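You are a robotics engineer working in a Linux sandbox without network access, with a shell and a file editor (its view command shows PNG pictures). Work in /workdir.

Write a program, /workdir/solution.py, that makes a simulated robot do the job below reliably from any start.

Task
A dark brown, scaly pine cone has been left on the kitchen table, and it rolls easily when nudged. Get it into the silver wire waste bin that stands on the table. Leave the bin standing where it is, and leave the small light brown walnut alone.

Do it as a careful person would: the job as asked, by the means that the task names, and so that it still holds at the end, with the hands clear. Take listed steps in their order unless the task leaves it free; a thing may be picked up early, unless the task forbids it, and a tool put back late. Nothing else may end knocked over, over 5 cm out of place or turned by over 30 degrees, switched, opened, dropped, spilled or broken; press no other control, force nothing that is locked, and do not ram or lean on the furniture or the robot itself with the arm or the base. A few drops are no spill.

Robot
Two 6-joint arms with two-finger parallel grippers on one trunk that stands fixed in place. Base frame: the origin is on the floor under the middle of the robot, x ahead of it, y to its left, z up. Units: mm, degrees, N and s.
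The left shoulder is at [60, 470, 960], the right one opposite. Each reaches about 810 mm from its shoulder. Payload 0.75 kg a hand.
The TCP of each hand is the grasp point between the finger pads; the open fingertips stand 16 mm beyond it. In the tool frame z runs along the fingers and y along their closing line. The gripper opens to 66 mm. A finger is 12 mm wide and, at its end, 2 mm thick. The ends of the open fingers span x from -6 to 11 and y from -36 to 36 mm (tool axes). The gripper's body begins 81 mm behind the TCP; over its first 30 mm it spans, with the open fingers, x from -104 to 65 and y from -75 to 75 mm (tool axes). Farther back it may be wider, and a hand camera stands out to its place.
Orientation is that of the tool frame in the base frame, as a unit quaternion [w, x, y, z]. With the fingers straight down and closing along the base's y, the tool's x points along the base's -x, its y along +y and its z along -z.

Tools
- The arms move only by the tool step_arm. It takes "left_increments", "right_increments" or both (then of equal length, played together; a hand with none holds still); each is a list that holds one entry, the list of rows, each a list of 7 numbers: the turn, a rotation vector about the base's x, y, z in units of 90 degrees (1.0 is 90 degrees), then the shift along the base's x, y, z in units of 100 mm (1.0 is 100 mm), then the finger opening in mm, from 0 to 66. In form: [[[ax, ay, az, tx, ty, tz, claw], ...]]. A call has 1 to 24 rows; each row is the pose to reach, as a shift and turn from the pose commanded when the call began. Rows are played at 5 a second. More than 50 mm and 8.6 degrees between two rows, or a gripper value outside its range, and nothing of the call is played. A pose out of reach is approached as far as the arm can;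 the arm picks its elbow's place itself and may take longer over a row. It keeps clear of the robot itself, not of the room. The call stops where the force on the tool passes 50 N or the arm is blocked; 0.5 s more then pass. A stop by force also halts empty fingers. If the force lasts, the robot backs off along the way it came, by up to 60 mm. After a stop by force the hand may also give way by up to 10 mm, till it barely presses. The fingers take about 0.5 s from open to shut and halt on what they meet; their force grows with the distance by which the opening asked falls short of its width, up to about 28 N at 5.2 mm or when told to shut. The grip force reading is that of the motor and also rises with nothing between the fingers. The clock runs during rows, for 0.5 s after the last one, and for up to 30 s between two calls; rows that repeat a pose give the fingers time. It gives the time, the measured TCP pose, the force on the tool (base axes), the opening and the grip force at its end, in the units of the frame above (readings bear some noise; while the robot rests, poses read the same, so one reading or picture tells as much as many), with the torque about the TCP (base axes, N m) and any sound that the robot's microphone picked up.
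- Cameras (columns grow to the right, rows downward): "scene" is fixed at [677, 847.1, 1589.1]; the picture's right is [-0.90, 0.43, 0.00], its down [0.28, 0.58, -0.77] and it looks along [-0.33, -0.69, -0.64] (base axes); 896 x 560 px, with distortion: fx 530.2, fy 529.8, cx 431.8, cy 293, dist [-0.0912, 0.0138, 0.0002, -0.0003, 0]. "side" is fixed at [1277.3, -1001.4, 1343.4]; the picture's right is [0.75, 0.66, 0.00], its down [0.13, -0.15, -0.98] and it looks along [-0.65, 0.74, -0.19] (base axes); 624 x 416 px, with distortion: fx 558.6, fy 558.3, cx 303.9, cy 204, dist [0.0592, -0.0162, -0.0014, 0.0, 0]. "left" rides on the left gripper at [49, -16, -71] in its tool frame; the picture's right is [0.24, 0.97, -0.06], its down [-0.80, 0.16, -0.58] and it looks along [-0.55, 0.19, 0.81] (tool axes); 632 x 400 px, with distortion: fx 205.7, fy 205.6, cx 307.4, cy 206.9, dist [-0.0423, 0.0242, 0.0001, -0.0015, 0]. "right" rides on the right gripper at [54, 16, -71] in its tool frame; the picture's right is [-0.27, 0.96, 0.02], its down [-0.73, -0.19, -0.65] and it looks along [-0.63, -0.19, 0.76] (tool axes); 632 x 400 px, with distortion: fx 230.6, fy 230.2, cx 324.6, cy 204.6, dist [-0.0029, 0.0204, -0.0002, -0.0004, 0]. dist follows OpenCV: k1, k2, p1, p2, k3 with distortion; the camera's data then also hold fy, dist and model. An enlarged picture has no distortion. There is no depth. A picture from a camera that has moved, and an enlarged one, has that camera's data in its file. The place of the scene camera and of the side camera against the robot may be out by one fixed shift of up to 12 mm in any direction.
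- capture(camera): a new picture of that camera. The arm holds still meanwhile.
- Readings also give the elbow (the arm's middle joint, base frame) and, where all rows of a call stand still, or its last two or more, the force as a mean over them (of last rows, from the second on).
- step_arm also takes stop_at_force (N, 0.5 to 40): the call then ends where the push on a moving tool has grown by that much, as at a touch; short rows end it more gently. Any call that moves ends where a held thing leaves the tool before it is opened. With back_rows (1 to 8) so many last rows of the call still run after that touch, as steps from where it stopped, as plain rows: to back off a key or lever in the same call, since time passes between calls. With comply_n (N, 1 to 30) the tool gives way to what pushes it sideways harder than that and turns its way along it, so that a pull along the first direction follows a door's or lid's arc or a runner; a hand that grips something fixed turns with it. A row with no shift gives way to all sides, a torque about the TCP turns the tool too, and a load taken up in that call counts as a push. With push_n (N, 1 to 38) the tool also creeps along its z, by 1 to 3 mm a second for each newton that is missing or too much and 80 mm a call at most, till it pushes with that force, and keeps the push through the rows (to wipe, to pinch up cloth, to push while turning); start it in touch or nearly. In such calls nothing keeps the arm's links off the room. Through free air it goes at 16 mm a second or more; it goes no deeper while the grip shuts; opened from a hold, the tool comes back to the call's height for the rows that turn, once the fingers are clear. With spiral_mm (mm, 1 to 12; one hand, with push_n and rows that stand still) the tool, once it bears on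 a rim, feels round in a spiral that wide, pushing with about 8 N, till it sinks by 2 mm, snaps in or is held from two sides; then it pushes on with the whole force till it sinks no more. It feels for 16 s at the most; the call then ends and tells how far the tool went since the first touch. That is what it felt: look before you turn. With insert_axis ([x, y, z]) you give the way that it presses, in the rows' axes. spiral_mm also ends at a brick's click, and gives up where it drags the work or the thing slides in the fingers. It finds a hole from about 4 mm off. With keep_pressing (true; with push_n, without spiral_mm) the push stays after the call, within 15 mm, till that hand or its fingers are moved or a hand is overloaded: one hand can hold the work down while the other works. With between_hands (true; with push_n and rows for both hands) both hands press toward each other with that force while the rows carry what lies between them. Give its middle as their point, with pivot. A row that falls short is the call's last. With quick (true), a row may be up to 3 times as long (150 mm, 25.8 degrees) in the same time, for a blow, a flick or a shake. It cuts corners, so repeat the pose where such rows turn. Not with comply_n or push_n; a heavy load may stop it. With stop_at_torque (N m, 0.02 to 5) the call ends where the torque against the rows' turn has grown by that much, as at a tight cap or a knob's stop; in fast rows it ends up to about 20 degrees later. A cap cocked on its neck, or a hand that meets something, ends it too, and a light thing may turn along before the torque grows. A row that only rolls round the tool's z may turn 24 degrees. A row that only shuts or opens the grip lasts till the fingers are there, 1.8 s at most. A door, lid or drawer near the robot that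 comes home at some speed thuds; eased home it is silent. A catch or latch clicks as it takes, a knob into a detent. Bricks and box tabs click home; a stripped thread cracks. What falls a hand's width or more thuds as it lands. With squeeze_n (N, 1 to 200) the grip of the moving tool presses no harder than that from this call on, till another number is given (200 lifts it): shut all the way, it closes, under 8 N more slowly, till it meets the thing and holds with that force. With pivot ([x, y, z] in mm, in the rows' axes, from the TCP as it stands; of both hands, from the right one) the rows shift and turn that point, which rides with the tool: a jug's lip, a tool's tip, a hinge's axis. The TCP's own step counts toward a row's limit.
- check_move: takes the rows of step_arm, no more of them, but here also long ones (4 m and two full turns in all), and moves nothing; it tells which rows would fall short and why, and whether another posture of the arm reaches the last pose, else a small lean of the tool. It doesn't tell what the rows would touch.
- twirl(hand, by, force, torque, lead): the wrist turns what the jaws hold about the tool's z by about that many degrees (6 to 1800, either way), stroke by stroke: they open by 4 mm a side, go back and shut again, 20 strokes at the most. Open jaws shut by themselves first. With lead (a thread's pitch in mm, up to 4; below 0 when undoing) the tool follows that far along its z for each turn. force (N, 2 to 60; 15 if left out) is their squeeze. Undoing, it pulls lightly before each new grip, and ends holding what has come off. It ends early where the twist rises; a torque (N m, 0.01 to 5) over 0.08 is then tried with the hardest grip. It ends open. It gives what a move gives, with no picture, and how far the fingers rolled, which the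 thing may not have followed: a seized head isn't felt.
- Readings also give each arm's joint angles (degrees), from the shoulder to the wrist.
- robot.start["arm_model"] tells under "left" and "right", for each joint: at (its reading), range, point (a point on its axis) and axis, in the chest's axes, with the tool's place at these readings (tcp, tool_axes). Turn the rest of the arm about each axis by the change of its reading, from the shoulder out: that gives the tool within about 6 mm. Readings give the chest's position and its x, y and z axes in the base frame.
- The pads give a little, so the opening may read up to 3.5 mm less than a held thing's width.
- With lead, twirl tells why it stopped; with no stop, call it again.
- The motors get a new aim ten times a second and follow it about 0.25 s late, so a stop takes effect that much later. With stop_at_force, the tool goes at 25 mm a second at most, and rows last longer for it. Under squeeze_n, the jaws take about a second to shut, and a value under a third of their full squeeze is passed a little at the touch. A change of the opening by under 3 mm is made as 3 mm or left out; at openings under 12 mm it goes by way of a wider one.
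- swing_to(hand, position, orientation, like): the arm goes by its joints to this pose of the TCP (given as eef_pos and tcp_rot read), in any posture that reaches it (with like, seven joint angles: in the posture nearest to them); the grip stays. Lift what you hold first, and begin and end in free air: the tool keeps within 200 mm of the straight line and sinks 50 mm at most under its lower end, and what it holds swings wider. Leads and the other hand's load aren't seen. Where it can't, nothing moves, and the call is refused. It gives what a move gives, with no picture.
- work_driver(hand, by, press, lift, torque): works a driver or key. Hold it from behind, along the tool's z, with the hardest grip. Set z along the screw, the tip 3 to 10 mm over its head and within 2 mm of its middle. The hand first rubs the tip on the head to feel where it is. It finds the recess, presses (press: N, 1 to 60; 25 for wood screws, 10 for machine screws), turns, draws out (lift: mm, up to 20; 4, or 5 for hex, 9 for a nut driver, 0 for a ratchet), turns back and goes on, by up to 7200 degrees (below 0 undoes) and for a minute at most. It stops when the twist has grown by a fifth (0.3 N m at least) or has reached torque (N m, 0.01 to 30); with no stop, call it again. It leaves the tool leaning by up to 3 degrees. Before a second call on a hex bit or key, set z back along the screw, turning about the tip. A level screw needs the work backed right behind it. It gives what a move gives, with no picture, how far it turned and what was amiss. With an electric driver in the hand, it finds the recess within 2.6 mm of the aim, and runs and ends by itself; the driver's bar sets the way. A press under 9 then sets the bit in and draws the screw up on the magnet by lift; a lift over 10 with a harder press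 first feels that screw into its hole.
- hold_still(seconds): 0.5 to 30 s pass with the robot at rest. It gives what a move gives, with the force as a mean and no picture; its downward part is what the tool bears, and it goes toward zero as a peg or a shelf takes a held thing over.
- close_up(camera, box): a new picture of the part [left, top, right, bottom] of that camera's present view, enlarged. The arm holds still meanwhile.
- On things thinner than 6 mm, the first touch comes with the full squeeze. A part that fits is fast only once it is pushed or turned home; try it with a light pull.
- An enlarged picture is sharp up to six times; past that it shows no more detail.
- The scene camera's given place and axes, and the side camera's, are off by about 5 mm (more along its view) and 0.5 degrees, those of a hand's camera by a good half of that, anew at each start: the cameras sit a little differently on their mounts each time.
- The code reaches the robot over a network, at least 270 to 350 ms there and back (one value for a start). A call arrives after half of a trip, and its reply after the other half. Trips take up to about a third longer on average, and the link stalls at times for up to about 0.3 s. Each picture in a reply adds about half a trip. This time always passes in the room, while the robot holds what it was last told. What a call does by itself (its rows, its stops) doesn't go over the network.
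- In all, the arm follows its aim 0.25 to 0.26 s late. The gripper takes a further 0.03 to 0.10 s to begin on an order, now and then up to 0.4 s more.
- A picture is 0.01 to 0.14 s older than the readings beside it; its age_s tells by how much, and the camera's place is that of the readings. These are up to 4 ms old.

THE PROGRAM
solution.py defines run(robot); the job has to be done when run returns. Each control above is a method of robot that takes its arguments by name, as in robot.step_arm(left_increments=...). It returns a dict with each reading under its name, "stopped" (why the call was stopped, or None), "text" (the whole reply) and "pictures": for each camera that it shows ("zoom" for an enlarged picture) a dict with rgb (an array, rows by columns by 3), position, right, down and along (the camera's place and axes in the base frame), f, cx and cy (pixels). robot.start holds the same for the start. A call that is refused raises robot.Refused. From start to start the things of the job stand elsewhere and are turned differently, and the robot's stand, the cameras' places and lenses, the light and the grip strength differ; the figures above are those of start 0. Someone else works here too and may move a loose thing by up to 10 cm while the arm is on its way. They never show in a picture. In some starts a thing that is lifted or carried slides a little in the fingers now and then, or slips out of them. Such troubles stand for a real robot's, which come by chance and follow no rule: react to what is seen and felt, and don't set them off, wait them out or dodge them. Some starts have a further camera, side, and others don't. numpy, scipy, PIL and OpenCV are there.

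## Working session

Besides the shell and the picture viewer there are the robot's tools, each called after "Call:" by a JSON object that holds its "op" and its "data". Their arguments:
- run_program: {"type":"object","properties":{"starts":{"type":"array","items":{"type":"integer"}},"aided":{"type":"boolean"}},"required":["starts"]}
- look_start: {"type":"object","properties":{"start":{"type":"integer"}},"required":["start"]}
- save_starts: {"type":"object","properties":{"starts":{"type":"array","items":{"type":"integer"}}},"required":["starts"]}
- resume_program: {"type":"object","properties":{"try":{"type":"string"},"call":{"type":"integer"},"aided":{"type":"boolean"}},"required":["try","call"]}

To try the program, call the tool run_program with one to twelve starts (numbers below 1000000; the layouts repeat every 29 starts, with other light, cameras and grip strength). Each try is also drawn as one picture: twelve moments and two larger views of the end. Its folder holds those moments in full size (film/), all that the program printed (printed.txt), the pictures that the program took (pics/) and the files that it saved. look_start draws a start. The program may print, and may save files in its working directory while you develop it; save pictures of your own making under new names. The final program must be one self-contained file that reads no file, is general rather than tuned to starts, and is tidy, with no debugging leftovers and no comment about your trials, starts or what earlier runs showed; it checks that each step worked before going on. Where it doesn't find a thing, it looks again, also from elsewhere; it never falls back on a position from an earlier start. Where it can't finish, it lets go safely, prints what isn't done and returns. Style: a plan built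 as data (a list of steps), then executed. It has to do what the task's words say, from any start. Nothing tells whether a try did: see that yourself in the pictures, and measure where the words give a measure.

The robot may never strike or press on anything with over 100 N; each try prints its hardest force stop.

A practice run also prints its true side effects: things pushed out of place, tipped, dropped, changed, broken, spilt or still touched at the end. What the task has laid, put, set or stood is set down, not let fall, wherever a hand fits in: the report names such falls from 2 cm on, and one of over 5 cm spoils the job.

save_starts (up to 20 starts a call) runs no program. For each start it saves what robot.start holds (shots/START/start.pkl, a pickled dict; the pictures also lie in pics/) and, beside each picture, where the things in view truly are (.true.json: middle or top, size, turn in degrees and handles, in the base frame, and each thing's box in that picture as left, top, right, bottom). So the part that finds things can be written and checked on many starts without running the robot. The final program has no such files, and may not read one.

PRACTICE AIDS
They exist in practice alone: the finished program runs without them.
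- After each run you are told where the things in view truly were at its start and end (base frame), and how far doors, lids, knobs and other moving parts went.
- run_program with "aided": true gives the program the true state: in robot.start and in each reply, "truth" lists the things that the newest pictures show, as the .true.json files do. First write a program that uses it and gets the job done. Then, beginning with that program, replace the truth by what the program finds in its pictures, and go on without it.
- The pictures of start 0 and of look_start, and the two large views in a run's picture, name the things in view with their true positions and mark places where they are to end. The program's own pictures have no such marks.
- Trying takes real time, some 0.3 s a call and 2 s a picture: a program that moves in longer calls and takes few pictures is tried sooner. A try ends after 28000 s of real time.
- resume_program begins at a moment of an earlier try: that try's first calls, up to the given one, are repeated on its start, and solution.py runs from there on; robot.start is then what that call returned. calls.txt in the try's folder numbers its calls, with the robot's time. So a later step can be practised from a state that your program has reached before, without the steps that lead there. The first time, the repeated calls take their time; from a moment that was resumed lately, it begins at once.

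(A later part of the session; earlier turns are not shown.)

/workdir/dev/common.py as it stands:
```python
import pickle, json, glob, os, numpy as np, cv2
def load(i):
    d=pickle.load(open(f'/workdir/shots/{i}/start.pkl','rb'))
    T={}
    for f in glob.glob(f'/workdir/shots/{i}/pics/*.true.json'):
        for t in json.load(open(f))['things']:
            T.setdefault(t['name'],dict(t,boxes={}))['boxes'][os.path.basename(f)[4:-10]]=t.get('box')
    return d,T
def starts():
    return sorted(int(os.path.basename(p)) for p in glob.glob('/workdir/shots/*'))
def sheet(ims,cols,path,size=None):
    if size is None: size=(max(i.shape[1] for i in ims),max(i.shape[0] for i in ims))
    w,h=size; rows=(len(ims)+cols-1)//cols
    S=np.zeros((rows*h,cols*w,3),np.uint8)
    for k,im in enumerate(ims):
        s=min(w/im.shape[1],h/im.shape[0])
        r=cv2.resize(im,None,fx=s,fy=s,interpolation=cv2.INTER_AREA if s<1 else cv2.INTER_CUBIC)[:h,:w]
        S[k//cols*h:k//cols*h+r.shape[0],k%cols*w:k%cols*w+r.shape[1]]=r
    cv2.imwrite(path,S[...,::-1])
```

View /workdir/dev/scene0.png

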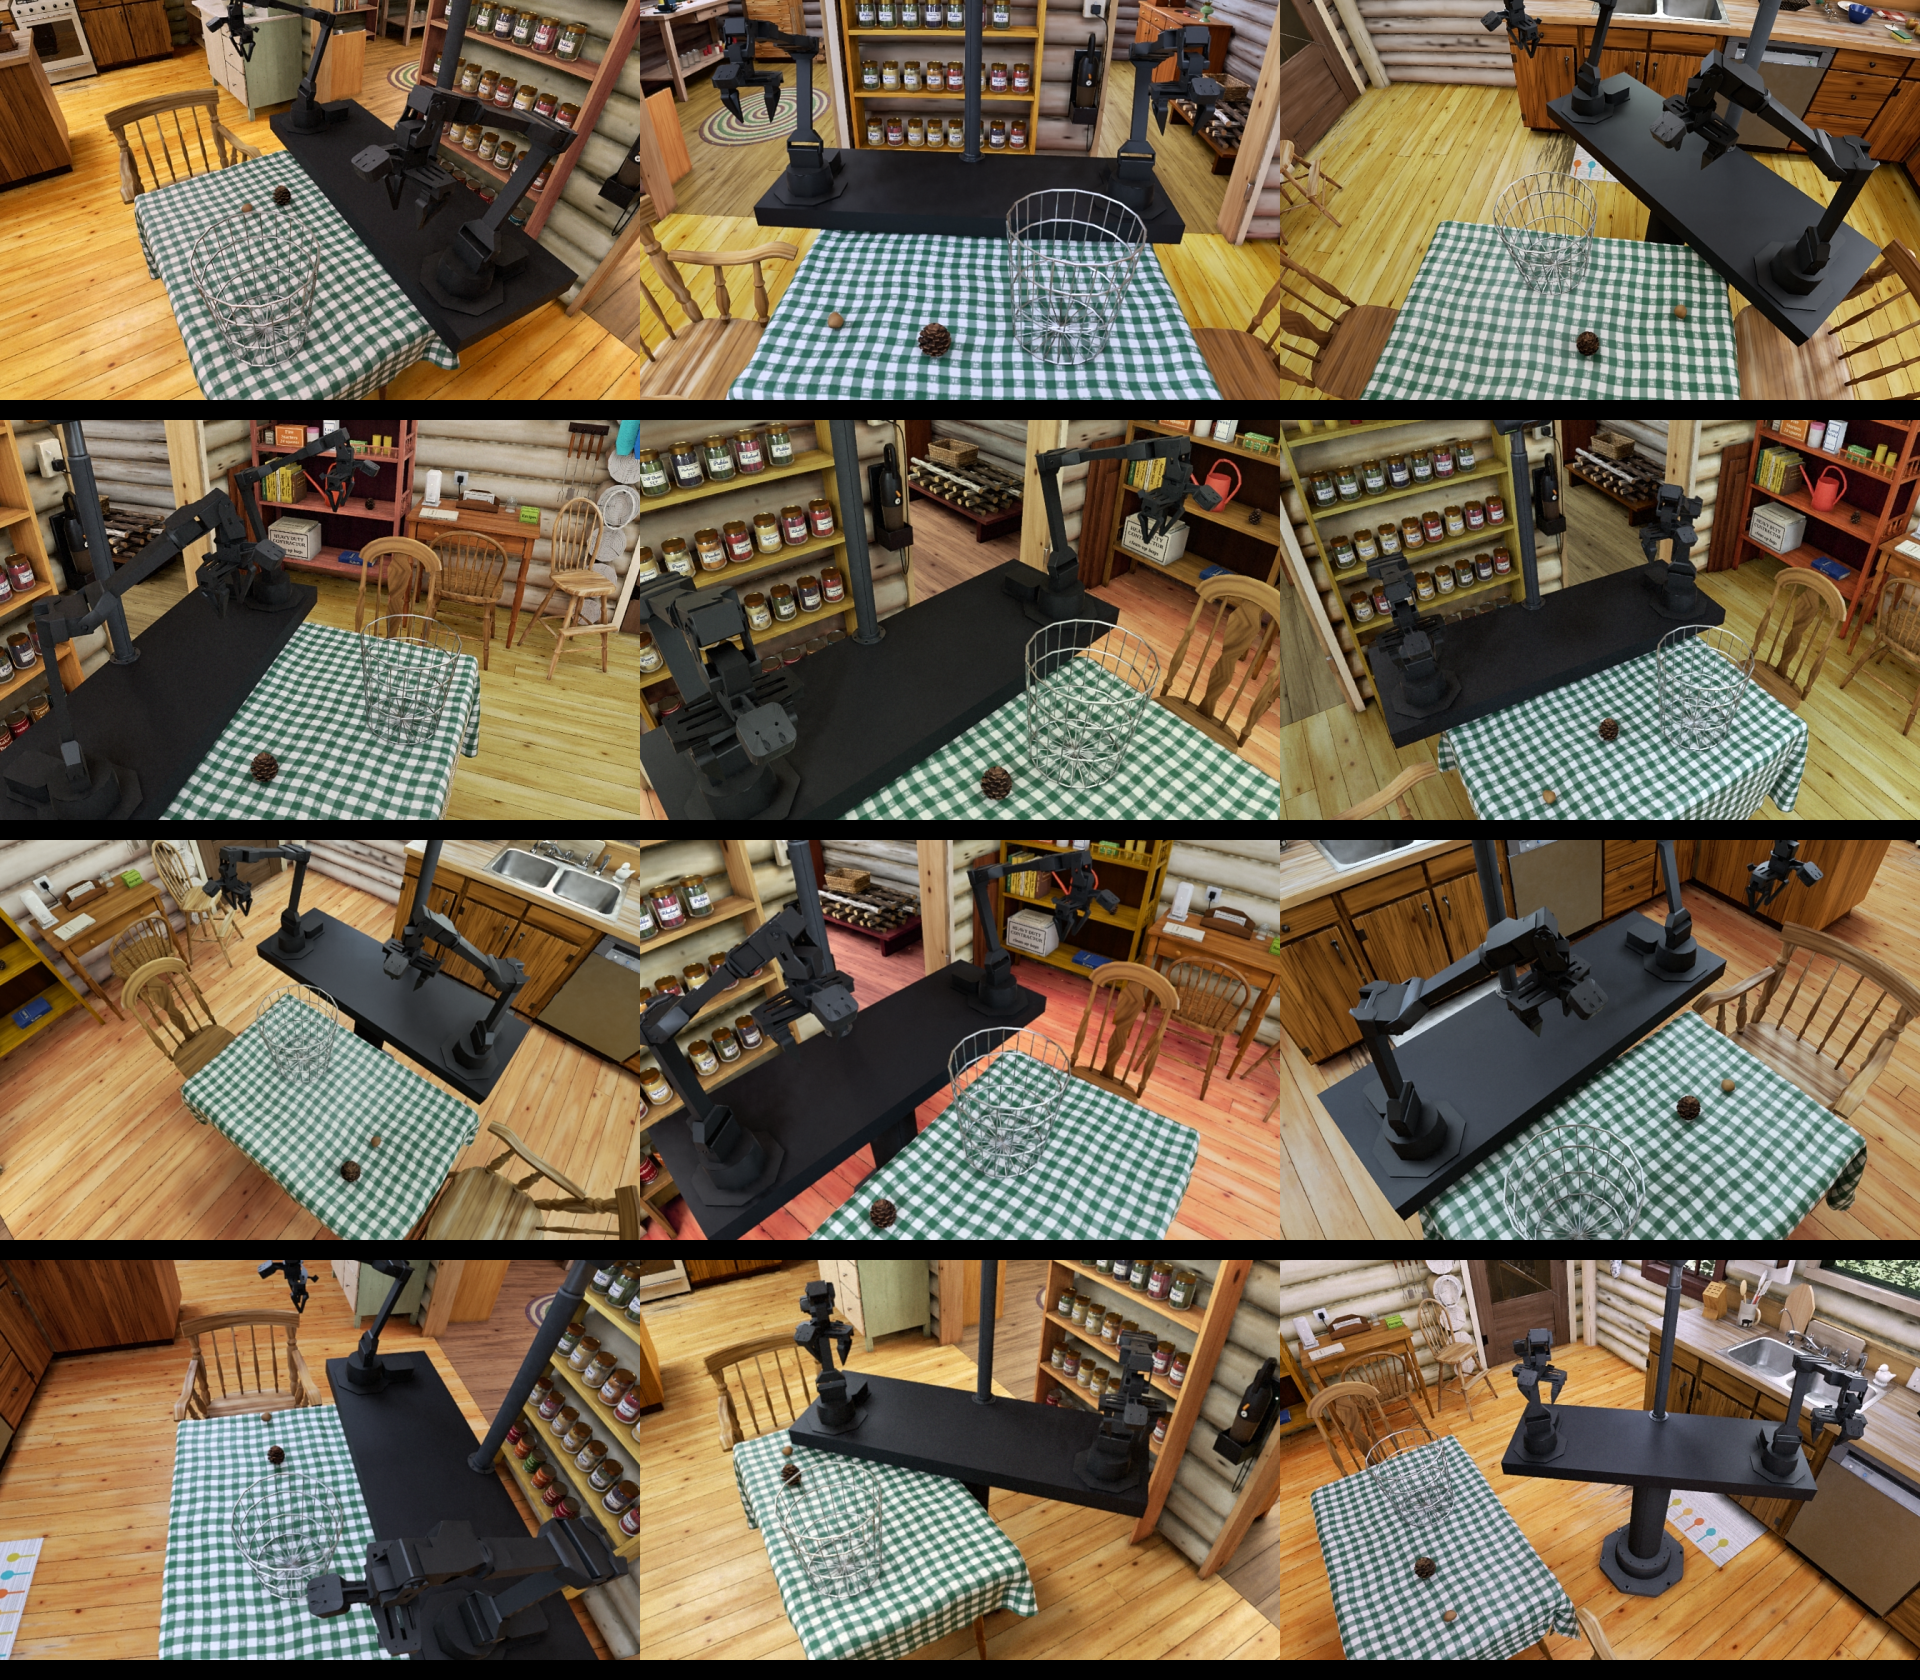

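View /workdir/dev/scene1.png

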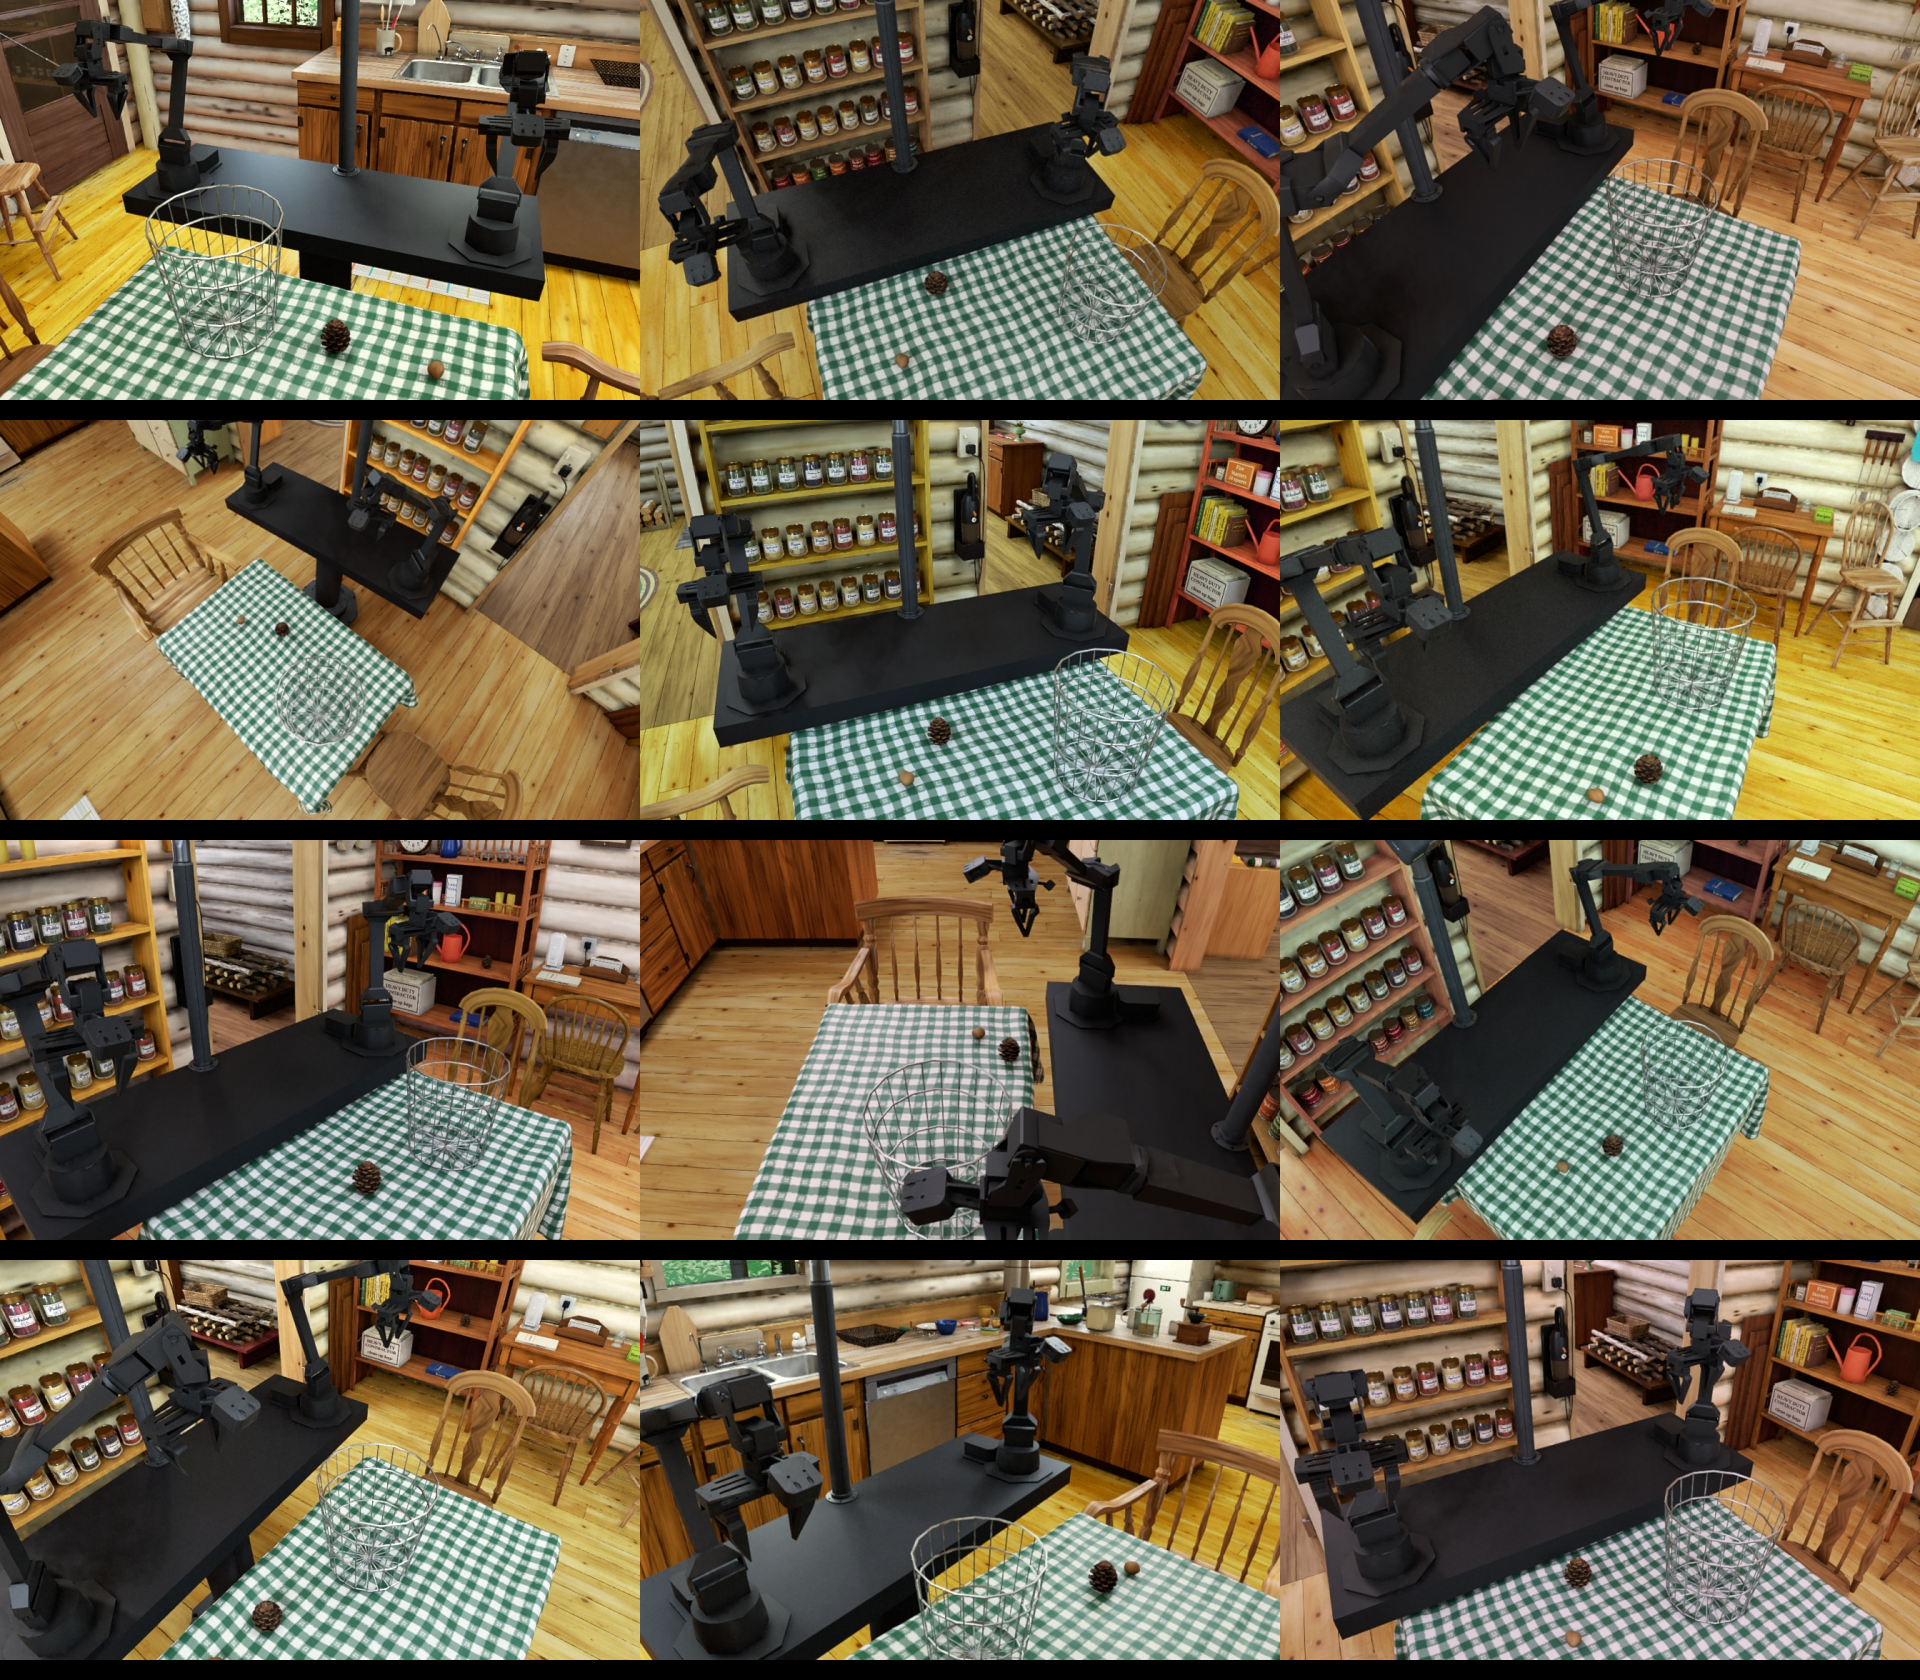

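View /workdir/dev/scene2.png

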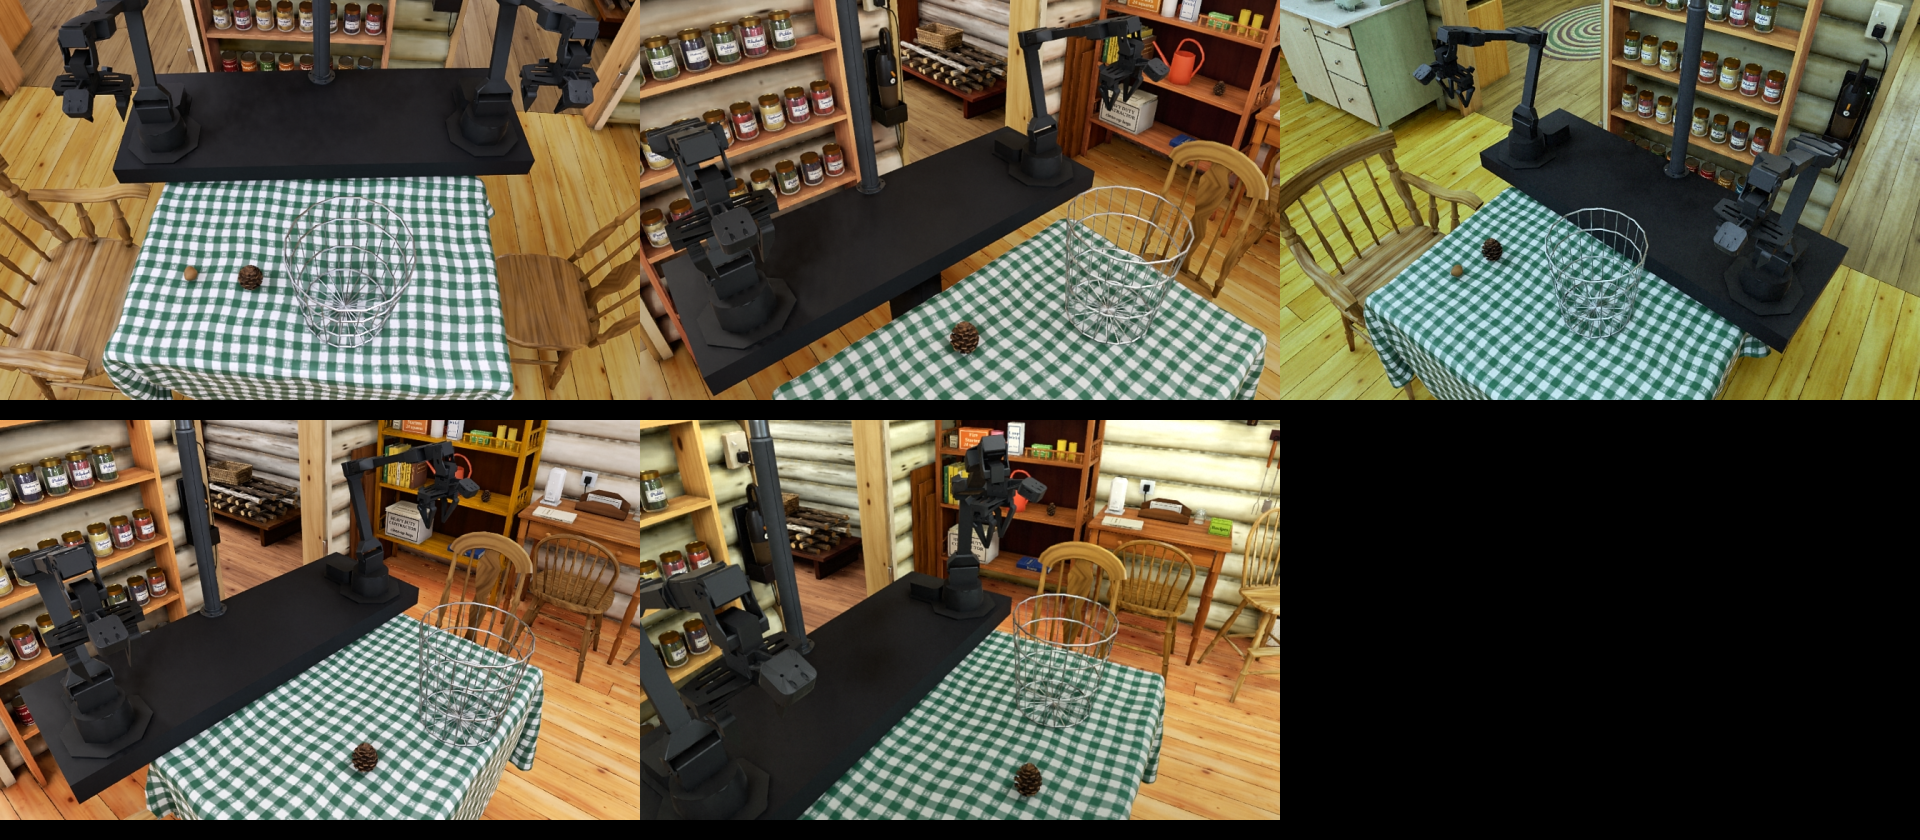

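```bash
cd /workdir/dev; python3 -c "
from common import *
from scipy.spatial.transform import Rotation as Ro
np.set_printoptions(precision=2,suppress=True,linewidth=200)
for i in range(29):
    d,T=load(i)
    c=np.array(T['pine cone']['centre'][:2]);b=np.array(T['wire waste basket']['centre'][:2])
    L=np.array([60,470]);R=np.array([60,-470]);n=lambda v:int(np.linalg.norm(v))
    s=''
    for h in ('left','right'):
        q=d[h+'_tcp_rot'];M=Ro.from_quat(q,scalar_first=True).as_matrix();p=d['pictures'][h]
        s+=str((M.T@(p['position']-d[h+'_eef_pos'])).round())+str(M.T@p['along'])+' %d '%p['f']
    print(i,'cone L,R',n(c-L),n(c-R),'bin',n(b-L),n(b-R),'gap',n(b-c),s, d['pictures']['side']['position'].round())
ims=[load(i)[0]['pictures']['side']['rgb'] for i in range(1,21)]
sheet(ims,5,'side.png',(384,256))
"
```

```text
0 cone L,R 639 438 bin 502 934 gap 498 [ 49. -15. -71.][-0.55  0.19  0.81] 205 [ 54.  16. -72.][-0.63 -0.19  0.76] 230  [ 1277. -1001.  1343.]
1 cone L,R 723 680 bin 501 831 gap 277 [ 50. -19. -71.][-0.6   0.12  0.79] 224 [ 51.  10. -73.][-0.54 -0.21  0.81] 267  [1008. -719. 1312.]
2 cone L,R 577 906 bin 666 667 gap 267 [ 55. -16. -72.][-0.64  0.13  0.75] 191 [ 52.  10. -73.][-0.53 -0.16  0.83] 259  [ 880. -770. 1229.]
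3 cone L,R 740 372 bin 667 770 gap 399 [ 50.  -7. -70.][-0.61  0.11  0.78] 205 [ 50.  16. -73.][-0.57 -0.16  0.8 ] 227  [-221. -421. 1358.]
4 cone L,R 596 491 bin 451 693 gap 212 [ 50. -10. -72.][-0.49  0.2   0.85] 211 [ 55.  21. -75.][-0.52 -0.18  0.84] 196  [1141.  182. 1381.]
5 cone L,R 612 564 bin 502 818 gap 265 [ 57. -10. -74.][-0.55  0.08  0.83] 191 [ 46.  11. -69.][-0.62 -0.09  0.78] 270  [  770. -1238.  1328.]
6 cone L,R 611 1052 bin 634 588 gap 471 [ 54. -11. -73.][-0.61  0.12  0.79] 242 [ 52.  13. -68.][-0.57 -0.09  0.82] 245  [ 793. -930. 1361.]
7 cone L,R 825 355 bin 557 635 gap 349 [ 56.  -8. -74.][-0.5   0.18  0.84] 241 [ 46.  17. -69.][-0.57 -0.22  0.79] 242  [1142.  404. 1379.]
8 cone L,R 538 667 bin 906 428 gap 423 [ 46. -14. -71.][-0.52  0.13  0.84] 228 [ 55.  13. -71.][-0.56 -0.19  0.8 ] 229  [1200.  504. 1216.]
9 cone L,R 741 467 bin 452 759 gap 374 [ 55. -10. -68.][-0.59  0.2   0.78] 229 [ 46.  12. -71.][-0.6  -0.16  0.78] 203  [ 858.  772. 1221.]
10 cone L,R 1014 276 bin 843 602 gap 411 [ 50. -14. -73.][-0.5   0.18  0.84] 301 [ 51.  17. -75.][-0.6  -0.19  0.77] 271  [ 969. -762. 1400.]
11 cone L,R 1327 636 bin 1351 486 gap 300 [ 49. -11. -71.][-0.64  0.15  0.75] 295 [ 47.  15. -70.][-0.55 -0.08  0.83] 254  [1416. -645. 1489.]
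12 cone L,R 492 763 bin 678 573 gap 251 [ 50. -11. -70.][-0.57  0.08  0.82] 207 [ 52.  13. -71.][-0.6  -0.18  0.78] 256  [ 654.  890. 1223.]
13 cone L,R 546 470 bin 440 916 gap 447 [ 50. -17. -70.][-0.61  0.14  0.78] 238 [ 51.  10. -72.][-0.57 -0.11  0.81] 211  [1008. -616. 1409.]
14 cone L,R 718 406 bin 519 695 gap 313 [ 47. -18. -69.][-0.57  0.17  0.8 ] 227 [ 54.  12. -71.][-0.61 -0.23  0.76] 192  [1136.  425. 1185.]
15 cone L,R 625 801 bin 719 1179 gap 382 [ 51. -13. -68.][-0.55  0.14  0.82] 246 [ 55.  15. -72.][-0.55 -0.22  0.8 ] 205  [1868. -435. 1413.]
16 cone L,R 603 472 bin 541 856 gap 384 [ 46. -14. -69.][-0.56  0.19  0.81] 243 [ 55.  20. -75.][-0.58 -0.17  0.79] 237  [1736. -952. 1626.]
17 cone L,R 818 614 bin 552 823 gap 356 [ 55. -11. -72.][-0.49  0.2   0.85] 230 [ 57.  12. -73.][-0.63 -0.12  0.77] 228  [1568.  728. 1371.]
18 cone L,R 580 598 bin 446 844 gap 265 [ 47.  -7. -69.][-0.61  0.18  0.77] 240 [ 48.   9. -73.][-0.63 -0.19  0.75] 212  [1637. -316. 1364.]
19 cone L,R 831 270 bin 496 704 gap 481 [ 47. -15. -70.][-0.62  0.17  0.77] 212 [ 51.  14. -69.][-0.54 -0.11  0.83] 273  [1166. -213. 1328.]
20 cone L,R 702 569 bin 579 806 gap 266 [ 53. -10. -68.][-0.57  0.09  0.82] 222 [ 52.   9. -75.][-0.58 -0.22  0.78] 190  [ 752. -862. 1402.]
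21 cone L,R 727 411 bin 555 689 gap 297 [ 52. -14. -73.][-0.64  0.16  0.75] 216 [ 49.  10. -72.][-0.51 -0.14  0.85] 243  [1212.  250. 1242.]
22 cone L,R 502 799 bin 700 464 gap 364 [ 49. -16. -73.][-0.58  0.09  0.81] 216 [ 53.  13. -70.][-0.56 -0.16  0.81] 222  [1214. -312. 1216.]
23 cone L,R 578 441 bin 477 753 gap 314 [ 47. -17. -72.][-0.53  0.1   0.84] 209 [ 51.   9. -70.][-0.61 -0.18  0.77] 205  [  944. -1135.  1351.]
24 cone L,R 795 511 bin 665 716 gap 245 [ 49. -16. -69.][-0.51  0.13  0.85] 253 [ 53.  14. -75.][-0.58 -0.16  0.8 ] 205  [ 920. -823. 1418.]
25 cone L,R 672 489 bin 536 840 gap 364 [ 54. -11. -70.][-0.59  0.2   0.78] 246 [ 50.  16. -74.][-0.53 -0.16  0.83] 222  [ 618. -888. 1228.]
26 cone L,R 798 439 bin 455 676 gap 374 [ 46. -17. -69.][-0.64  0.13  0.76] 200 [ 50.  16. -72.][-0.53 -0.15  0.83] 194  [1065. -959. 1468.]
27 cone L,R 707 621 bin 581 885 gap 305 [ 53. -14. -69.][-0.57  0.11  0.81] 210 [ 54.  15. -75.][-0.61 -0.14  0.78] 225  [  33.  837. 1335.]
28 cone L,R 706 625 bin 468 825 gap 309 [ 57. -11. -72.][-0.55  0.2   0.81] 230 [ 55.  13. -72.][-0.58 -0.23  0.78] 228  [1352. -818. 1389.]
```

View /workdir/dev/side.png

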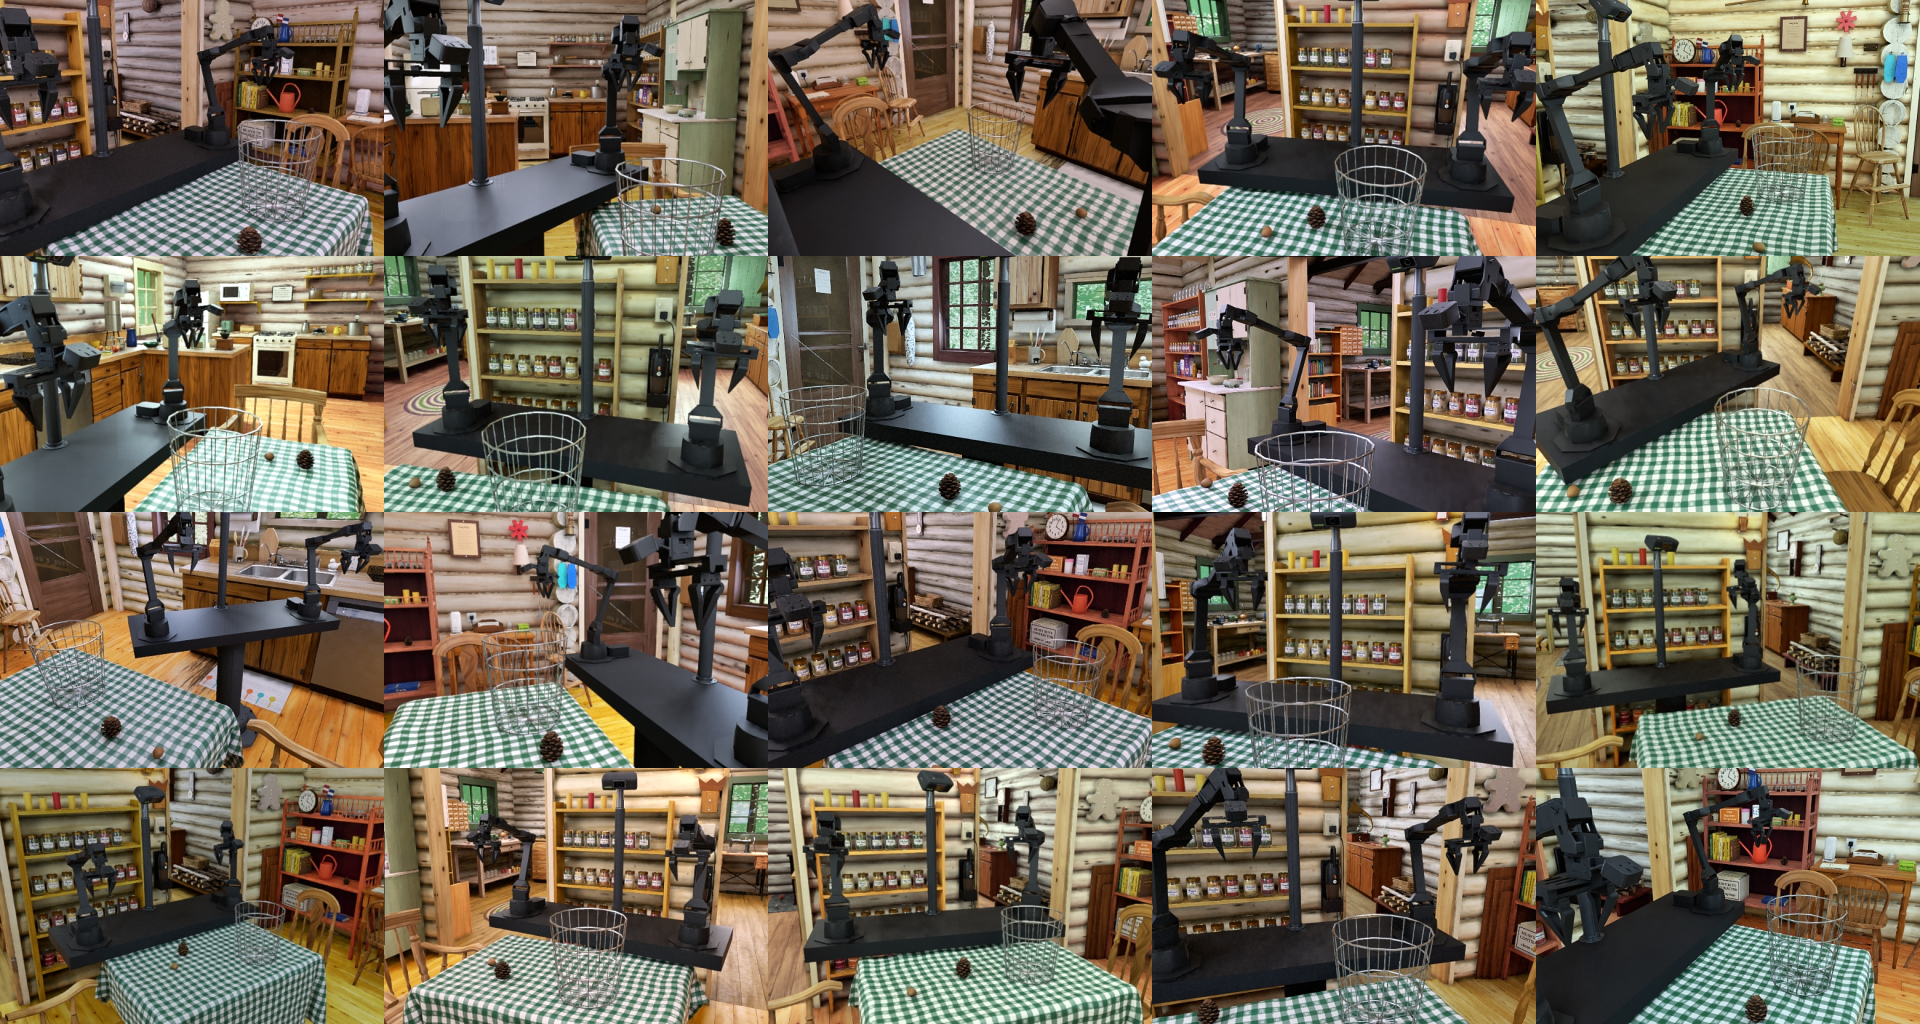

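```bash
cd /workdir; cat > dev/lib0.py <<'E'
import numpy as np, cv2, pickle
from scipy.spatial.transform import Rotation as Ro
np.set_printoptions(precision=1,suppress=True,linewidth=200)
SH={'left':np.array([60.,470,960]),'right':np.array([60.,-470,960])}
def ori(hand,p,tilt=0,roll=0):
    d=np.array(p[:2])-SH[hand][:2]; az=np.degrees(np.arctan2(d[1],d[0]))
    return Ro.from_euler('ZYZ',[az,180-tilt,roll],degrees=True)
class A:
    def __init__(s,robot,hand):
        s.r=robot;s.h=hand;s.last=robot.start;s.g=66
        s.cp=s.p.copy();s.cR=s.R
    @property
    def p(s): return np.array(s.last[s.h+'_eef_pos'])
    @property
    def R(s): return Ro.from_quat(s.last[s.h+'_tcp_rot'],scalar_first=True)
    def show(s,tag):
        l=s.last;h=s.h
        print(tag,'t',l['time'],'p',s.p,'err',s.p-s.cp,(s.R*s.cR.inv()).as_rotvec(degrees=True),'F',l[h+'_force'],'w',l[h+'_grip_width'],l[h+'_finger_force'],'stop',l['stopped'],list(l.get('pictures',{})))
    def go(s,p,R=None,g=None,step=30,tag='go',hold=0,**k):
        if g is not None:s.g=g
        R=R if R is not None else s.cR
        while True:
            dp=np.array(p)-s.cp; dr=(R*s.cR.inv()).as_rotvec(degrees=True)
            n=int(max(1,np.ceil(max(np.linalg.norm(dp)/step,np.linalg.norm(dr)/7))))
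            m=min(n,24-hold)
            rows=[[*(dr*i/n/90),*(dp*i/n/100),s.g] for i in range(1,m+1)]
            rows+=[rows[-1]]*hold
            rows=[[float(x) for x in r] for r in rows]
            s.last=s.r.step_arm(**{s.h+'_increments':[rows]},**k)
            s.cp=s.cp+dp*m/n; s.cR=Ro.from_rotvec(dr*m/n,degrees=True)*s.cR
            s.show(tag)
            if s.last['stopped']: print(s.last['text']);s.cp=s.p;s.cR=s.R;return False
            if m==n:return True
def truth(d,name):
    t=d['truth']
    if isinstance(t,dict): t=t['things']
    for x in t:
        if name in x['name']: return x
E
cat dev/lib0.py > solution.py; cat >> solution.py <<'E'
def zoom(robot,cam,P,half):
    c=robot.start['pictures'][cam]; d=np.array(P)-c['position']; z=d@c['along']
    u=c['cx']+c['f']*(d@c['right'])/z; v=c['cy']+c['f']*(d@c['down'])/z; r=half*c['f']/z
    H,W=c['rgb'].shape[:2]
    o=robot.close_up(camera=cam,box=[int(max(0,u-r*1.5)),int(max(0,v-r)),int(min(W,u+r*1.5)),int(min(H,v+r))])
    return o
def run(robot):
    print(robot.start['truth'])
    c=truth(robot.start,'cone');b=truth(robot.start,'basket')
    C=np.array(c['centre']);B=np.array(b['centre']);z0=c['foot_top_z'][0]
    o=zoom(robot,'side',C,70); print(o['text'],o.keys(),{k:(v if k!='rgb' else v.shape) for k,v in o['pictures']['zoom'].items()})
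    zoom(robot,'side',B,180)
    a=A(robot,'left')
    R=ori('left',C,12); z=R.apply([0,0,1])
    G=np.array([C[0],C[1],z0+36])
    a.go([*(G-z*200)[:2],1130],R)
    print(a.last['text'])
    a.go(G-z*150,R,hold=2)
    robot.capture(camera='left')
    a.go(G-z*75,R,hold=2,step=15)
    a.go(a.cp+(G-z*75-a.p),hold=2)
    o=robot.capture(camera='left');print(o['truth'])
    zoom(robot,'side',a.p-z*60,170)
    zoom(robot,'scene',a.p-z*60,170)
    a.go(a.cp+z*75,step=8,hold=2)
    o=robot.capture(camera='left');print(o['truth'])
    zoom(robot,'scene',a.p,70)
    a.go(a.cp,g=0,hold=4,squeeze_n=15)
    o=robot.capture(camera='left');print(o['truth'])
    a.go(a.cp-z*100,step=15,hold=2)
    o=robot.capture(camera='left');print(o['truth'])
    a.go([*(G-z*200)[:2],1100],R)
    a.go([B[0],B[1],1100],ori('left',B,0))
    o=robot.capture(camera='left');print(o['truth'])
    rad=(B-SH['left'])*[1,1,0];rad/=np.linalg.norm(rad)
    a.go([*(B-rad*20)[:2],z0+190],step=15,hold=2)
    o=zoom(robot,'scene',B+[0,0,50],230);print(o['truth'])
    a.go(a.cp,g=66,hold=5);print(a.last['text'])
    a.go(a.cp+[0,0,200])
    o=zoom(robot,'scene',B,180);print(o['truth'])
E
```

```text
(no output)
```

Call:
{"op": "run_program", "data": {"starts": [18], "aided": true}}

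```text
start 18: the program ran to its end; ended at 36 s after 25 calls; force stops 0; side effects: none; picture: runs/003_start18/film.png
truly, at the start (base frame, mm): pine cone middle [416.0, 11.0, 784.0], turned -157.0 degrees; wire waste basket middle [461.0, 273.0, 872.0], turned -31.0 degrees
truly, at the end (base frame, mm): pine cone middle [507.0, 262.0, 776.0], turned -130.0 degrees; wire waste basket middle [461.0, 273.0, 872.0], turned -31.0 degrees
 stop None []
go t 26.9 p [ 458.6  286.  1088.1] err [ -2.4  13.  -11.9] [0.7 2.  3.3] F [16.1, -8.3, 4.7] w 59.4 13.5 stop None []
[{'name': 'pine cone', 'centre': [468.0, 283.0, 1091.0], 'size': [66.0, 66.0, 78.0], 'yaw': -131.0, 'tilt': 12, 'foot_top_z': [1045.0, 1138.0]}, {'name': 'wire waste basket', 'centre': [461.0, 273.0, 872.0], 'size': [238.0, 238.0, 254.0], 'yaw': -31.0, 'tilt': 0, 'foot_top_z': [745.0, 999.0]}]
go t 31.0 p [434.8 298.7 937. ] err [-8.2 16.9  2. ] [0.3 1.3 3.3] F [9.4, -3.0, 3.7] w 59.4 13.0 stop None []
[{'name': 'pine cone', 'centre': [444.0, 296.0, 940.0], 'size': [66.0, 66.0, 78.0], 'yaw': -130.0, 'tilt': 11, 'foot_top_z': [894.0, 987.0]}, {'name': 'wire waste basket', 'centre': [461.0, 273.0, 872.0], 'size': [238.0, 238.0, 254.0], 'yaw': -31.0, 'tilt': 0, 'foot_top_z': [745.0, 999.0]}, {'name': 'gingham tablecloth', 'centre': [443.0, 96.0, 634.0], 'corners': [[709.0, 625.0, 327.0], [24.0, 603.0, 562.0], [86.0, -436.0, 480.0], [788.0, -387.0, 412.0]], 'top_z': 754.0, 'own_corners': [[68.0, -403.0, 426.0], [804.0, -354.0, 309.0], [682.0, 642.0, 312.0], [12.0, 533.0, 436.0]], 'lies_open': 0.42}]
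go t 33.5 p [434.8 298.7 937. ] err [-8.2 16.9  2. ] [0.3 1.3 3.3] F [4.9, -1.3, 0.6] w 65.9 0.1 stop None []
time: 33.5
left_eef_pos: [434.8, 298.7, 937.0]
left_tcp_rot: [-0.012, 0.198, 0.98, 0.0]
left_force: [4.9, -1.3, 0.6]
left_mean force: [5.78, -1.96, 1.44]
left_torque: [-0.11, -0.02, -0.01]
left_grip_width: 65.9
left_finger_force: 0.1
left_joint angles: [24.4, 14.6, 0.0, 94.6, 0.3, 72.1, 1.4]
left_elbow: [181.0, 415.0, 1234.9]
right_eef_pos: [299.9, -469.9, 1157.8]
right_tcp_rot: [-0.004, -0.001, 1.0, 0.001]
right_force: [-1.1, -0.2, -1.4]
right_mean force: [-1.45, -0.12, -1.09]
right_torque: [-0.01, 0.09, 0.02]
right_grip_width: 65.9
right_finger_force: 0.0
right_joint angles: [-0.1, -19.3, 0.0, 90.9, 0.1, 108.9, -0.2]
right_elbow: [16.9, -470.0, 1262.8]
left joints allow a turn about the tool's z of: [170.0, -170.0]
chest position: [0.0, -0.1, 960.1]
chest axes: [[1.0, 0.0, 0.0], [0.0, 1.0, 0.0], [0.0, 0.0, 1.0]]
heard: thud
go t 35.7 p [ 434.9  296.4 1138. ] err [-8.1 14.6  3. ] [0.1 0.8 3.2] F [-17.2, 8.3, -12.8] w 65.9 0.0 stop None []
[{'name': 'pine cone', 'centre': [508.0, 262.0, 778.0], 'size': [66.0, 66.0, 78.0], 'yaw': -129.0, 'tilt': 109, 'foot_top_z': [724.0, 832.0]}, {'name': 'wire waste basket', 'centre': [461.0, 273.0, 872.0], 'size': [238.0, 238.0, 254.0], 'yaw': -31.0, 'tilt': 0, 'foot_top_z': [745.0, 999.0]}]
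```

```bash
cd /workdir/runs/003_start18; ls . pics film; cat calls.txt | cut -c1-150 | head -8; grep -v '^right_\|^chest' printed.txt | sed "s/, {'name': 'wire.*//" | cut -c1-420 | head -60
```

```text
.:
calls.txt
film
film.png
pics
printed.txt
solution.py

film:
00_0s.png
01_7s.png
02_7s.png
03_12s.png
04_12s.png
05_18s.png
06_18s.png
07_24s.png
08_24s.png
09_31s.png
10_31s.png
11_36s.png

pics:
000_left.json
000_left.png
000_right.json
000_right.png
000_scene.json
000_scene.png
000_side.json
000_side.png
001_zoom.json
001_zoom.png
002_zoom.json
002_zoom.png
006_left.json
006_left.png
009_left.json
009_left.png
010_zoom.json
010_zoom.png
012_zoom.json
012_zoom.png
014_left.json
014_left.png
015_zoom.json
015_zoom.png
018_left.json
018_left.png
020_left.json
020_left.png
024_left.json
024_left.png
027_zoom.json
027_zoom.png
030_zoom.json
030_zoom.png
1 0.2 s close_up
2 0.7 s close_up
3 3.9 s step_arm
4 6.6 s step_arm
5 6.9 s capture
6 9.5 s step_arm
7 10.9 s step_arm
8 11.2 s capture
[{'name': 'pine cone', 'centre': [416.0, 11.0, 784.0], 'size': [66.0, 66.0, 78.0], 'yaw': -157.0, 'tilt': 0, 'foot_top_z': [745.0, 823.0]}
7.27 times; it has an f, cx and cy of its own dict_keys(['stopped', 'text', '7.27 times; it has an f, cx and cy of its own', 'truth', 'pictures']) {'position': array([1637.3, -316. , 1363.7]), 'right': array([0.3, 1. , 0. ]), 'down': array([ 0.2, -0.1, -1. ]), 'along': array([-0.9,  0.2, -0.2]), 'f': 4058.8, 'cx': 304.2, 'cy': -642.3, 'age_s': 0.095, 'rgb': (414, 624, 3)}
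go t 3.9 p [ 384.2   61.7 1129.2] err [-6.3 17.8 -0.8] [0.  1.3 3.4] F [-1.0, 1.2, 1.0] w 65.9 0.0 stop None []
time: 3.9
left_eef_pos: [384.2, 61.7, 1129.2]
left_tcp_rot: [0.085, 0.41, 0.907, -0.048]
left_force: [-1.0, 1.2, 1.0]
left_torque: [0.04, 0.05, 0.01]
left_grip_width: 65.9
left_finger_force: 0.0
left_joint angles: [51.4, 40.1, 0.0, 14.5, 0.4, 114.4, 3.0]
left_elbow: [208.9, 283.1, 1151.1]
left hand out of reach, approached as far as the arm can: row 10 (row 10: the arm is stretched; short by 18.0 mm and 3.0 degrees)
left joints allow a turn about the tool's z of: [170.0, -170.0]
go t 6.6 p [389.4  53.8 931.1] err [-7.5 18.2  3.4] [-0.2  1.   3.4] F [1.7, -3.2, 6.5] w 65.9 0.1 stop None []
go t 9.5 p [398.4  42.2 855.6] err [-8.  18.9  1.2] [0.1 1.1 3.3] F [-3.3, 5.5, 3.9] w 65.9 0.0 stop None []
go t 10.9 p [405.3  27.2 852. ] err [-9.2 22.8 -1.1] [0.2 1.3 3.2] F [-12.1, 17.3, 0.0] w 65.9 0.1 stop None []
[{'name': 'pine cone', 'centre': [416.0, 11.0, 784.0], 'size': [66.0, 66.0, 78.0], 'yaw': -157.0, 'tilt': 0, 'foot_top_z': [745.0, 823.0]}
go t 15.5 p [411.9  15.5 779.3] err [-12.1  23.4  -0.5] [0.5 1.6 3.3] F [-12.2, 16.1, 4.8] w 65.9 0.0 stop None []
[{'name': 'pine cone', 'centre': [420.0, 11.0, 784.0], 'size': [66.0, 66.0, 78.0], 'yaw': -156.0, 'tilt': 0, 'foot_top_z': [745.0, 823.0]}
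go t 18.5 p [412.8  14.8 779.2] err [-11.2  22.7  -0.6] [0.4 1.2 3.1] F [-12.2, 15.9, 2.3] w 59.7 13.4 stop None []
[{'name': 'pine cone', 'centre': [421.0, 11.0, 784.0], 'size': [66.0, 66.0, 78.0], 'yaw': -156.0, 'tilt': 0, 'foot_top_z': [745.0, 823.0]}
go t 21.6 p [401.9  28.7 858.7] err [ -9.4  20.1 -18.9] [1.5 2.2 3.2] F [12.3, -16.3, -4.8] w 59.4 12.5 stop None []
[{'name': 'pine cone', 'centre': [410.0, 24.0, 863.0], 'size': [66.0, 66.0, 78.0], 'yaw': -156.0, 'tilt': 1, 'foot_top_z': [824.0, 903.0]}
go t 24.5 p [ 383.3   57.3 1096.9] err [-7.2 13.4 -3.1] [0.5 1.4 3.2] F [-13.8, 16.4, -12.8] w 59.4 13.4 stop None []
go t 26.9 p [ 458.6  286.  1088.1] err [ -2.4  13.  -11.9] [0.7 2.  3.3] F [16.1, -8.3, 4.7] w 59.4 13.5 stop None []
[{'name': 'pine cone', 'centre': [468.0, 283.0, 1091.0], 'size': [66.0, 66.0, 78.0], 'yaw': -131.0, 'tilt': 12, 'foot_top_z': [1045.0, 1138.0]}
go t 31.0 p [434.8 298.7 937. ] err [-8.2 16.9  2. ] [0.3 1.3 3.3] F [9.4, -3.0, 3.7] w 59.4 13.0 stop None []
[{'name': 'pine cone', 'centre': [444.0, 296.0, 940.0], 'size': [66.0, 66.0, 78.0], 'yaw': -130.0, 'tilt': 11, 'foot_top_z': [894.0, 987.0]}
go t 33.5 p [434.8 298.7 937. ] err [-8.2 16.9  2. ] [0.3 1.3 3.3] F [4.9, -1.3, 0.6] w 65.9 0.1 stop None []
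time: 33.5
left_eef_pos: [434.8, 298.7, 937.0]
left_tcp_rot: [-0.012, 0.198, 0.98, 0.0]
left_force: [4.9, -1.3, 0.6]
left_mean force: [5.78, -1.96, 1.44]
left_torque: [-0.11, -0.02, -0.01]
left_grip_width: 65.9
left_finger_force: 0.1
left_joint angles: [24.4, 14.6, 0.0, 94.6, 0.3, 72.1, 1.4]
left_elbow: [181.0, 415.0, 1234.9]
left joints allow a turn about the tool's z of: [170.0, -170.0]
heard: thud
go t 35.7 p [ 434.9  296.4 1138. ] err [-8.1 14.6  3. ] [0.1 0.8 3.2] F [-17.2, 8.3, -12.8] w 65.9 0.0 stop None []
[{'name': 'pine cone', 'centre': [508.0, 262.0, 778.0], 'size': [66.0, 66.0, 78.0], 'yaw': -129.0, 'tilt': 109, 'foot_top_z': [724.0, 832.0]}
```

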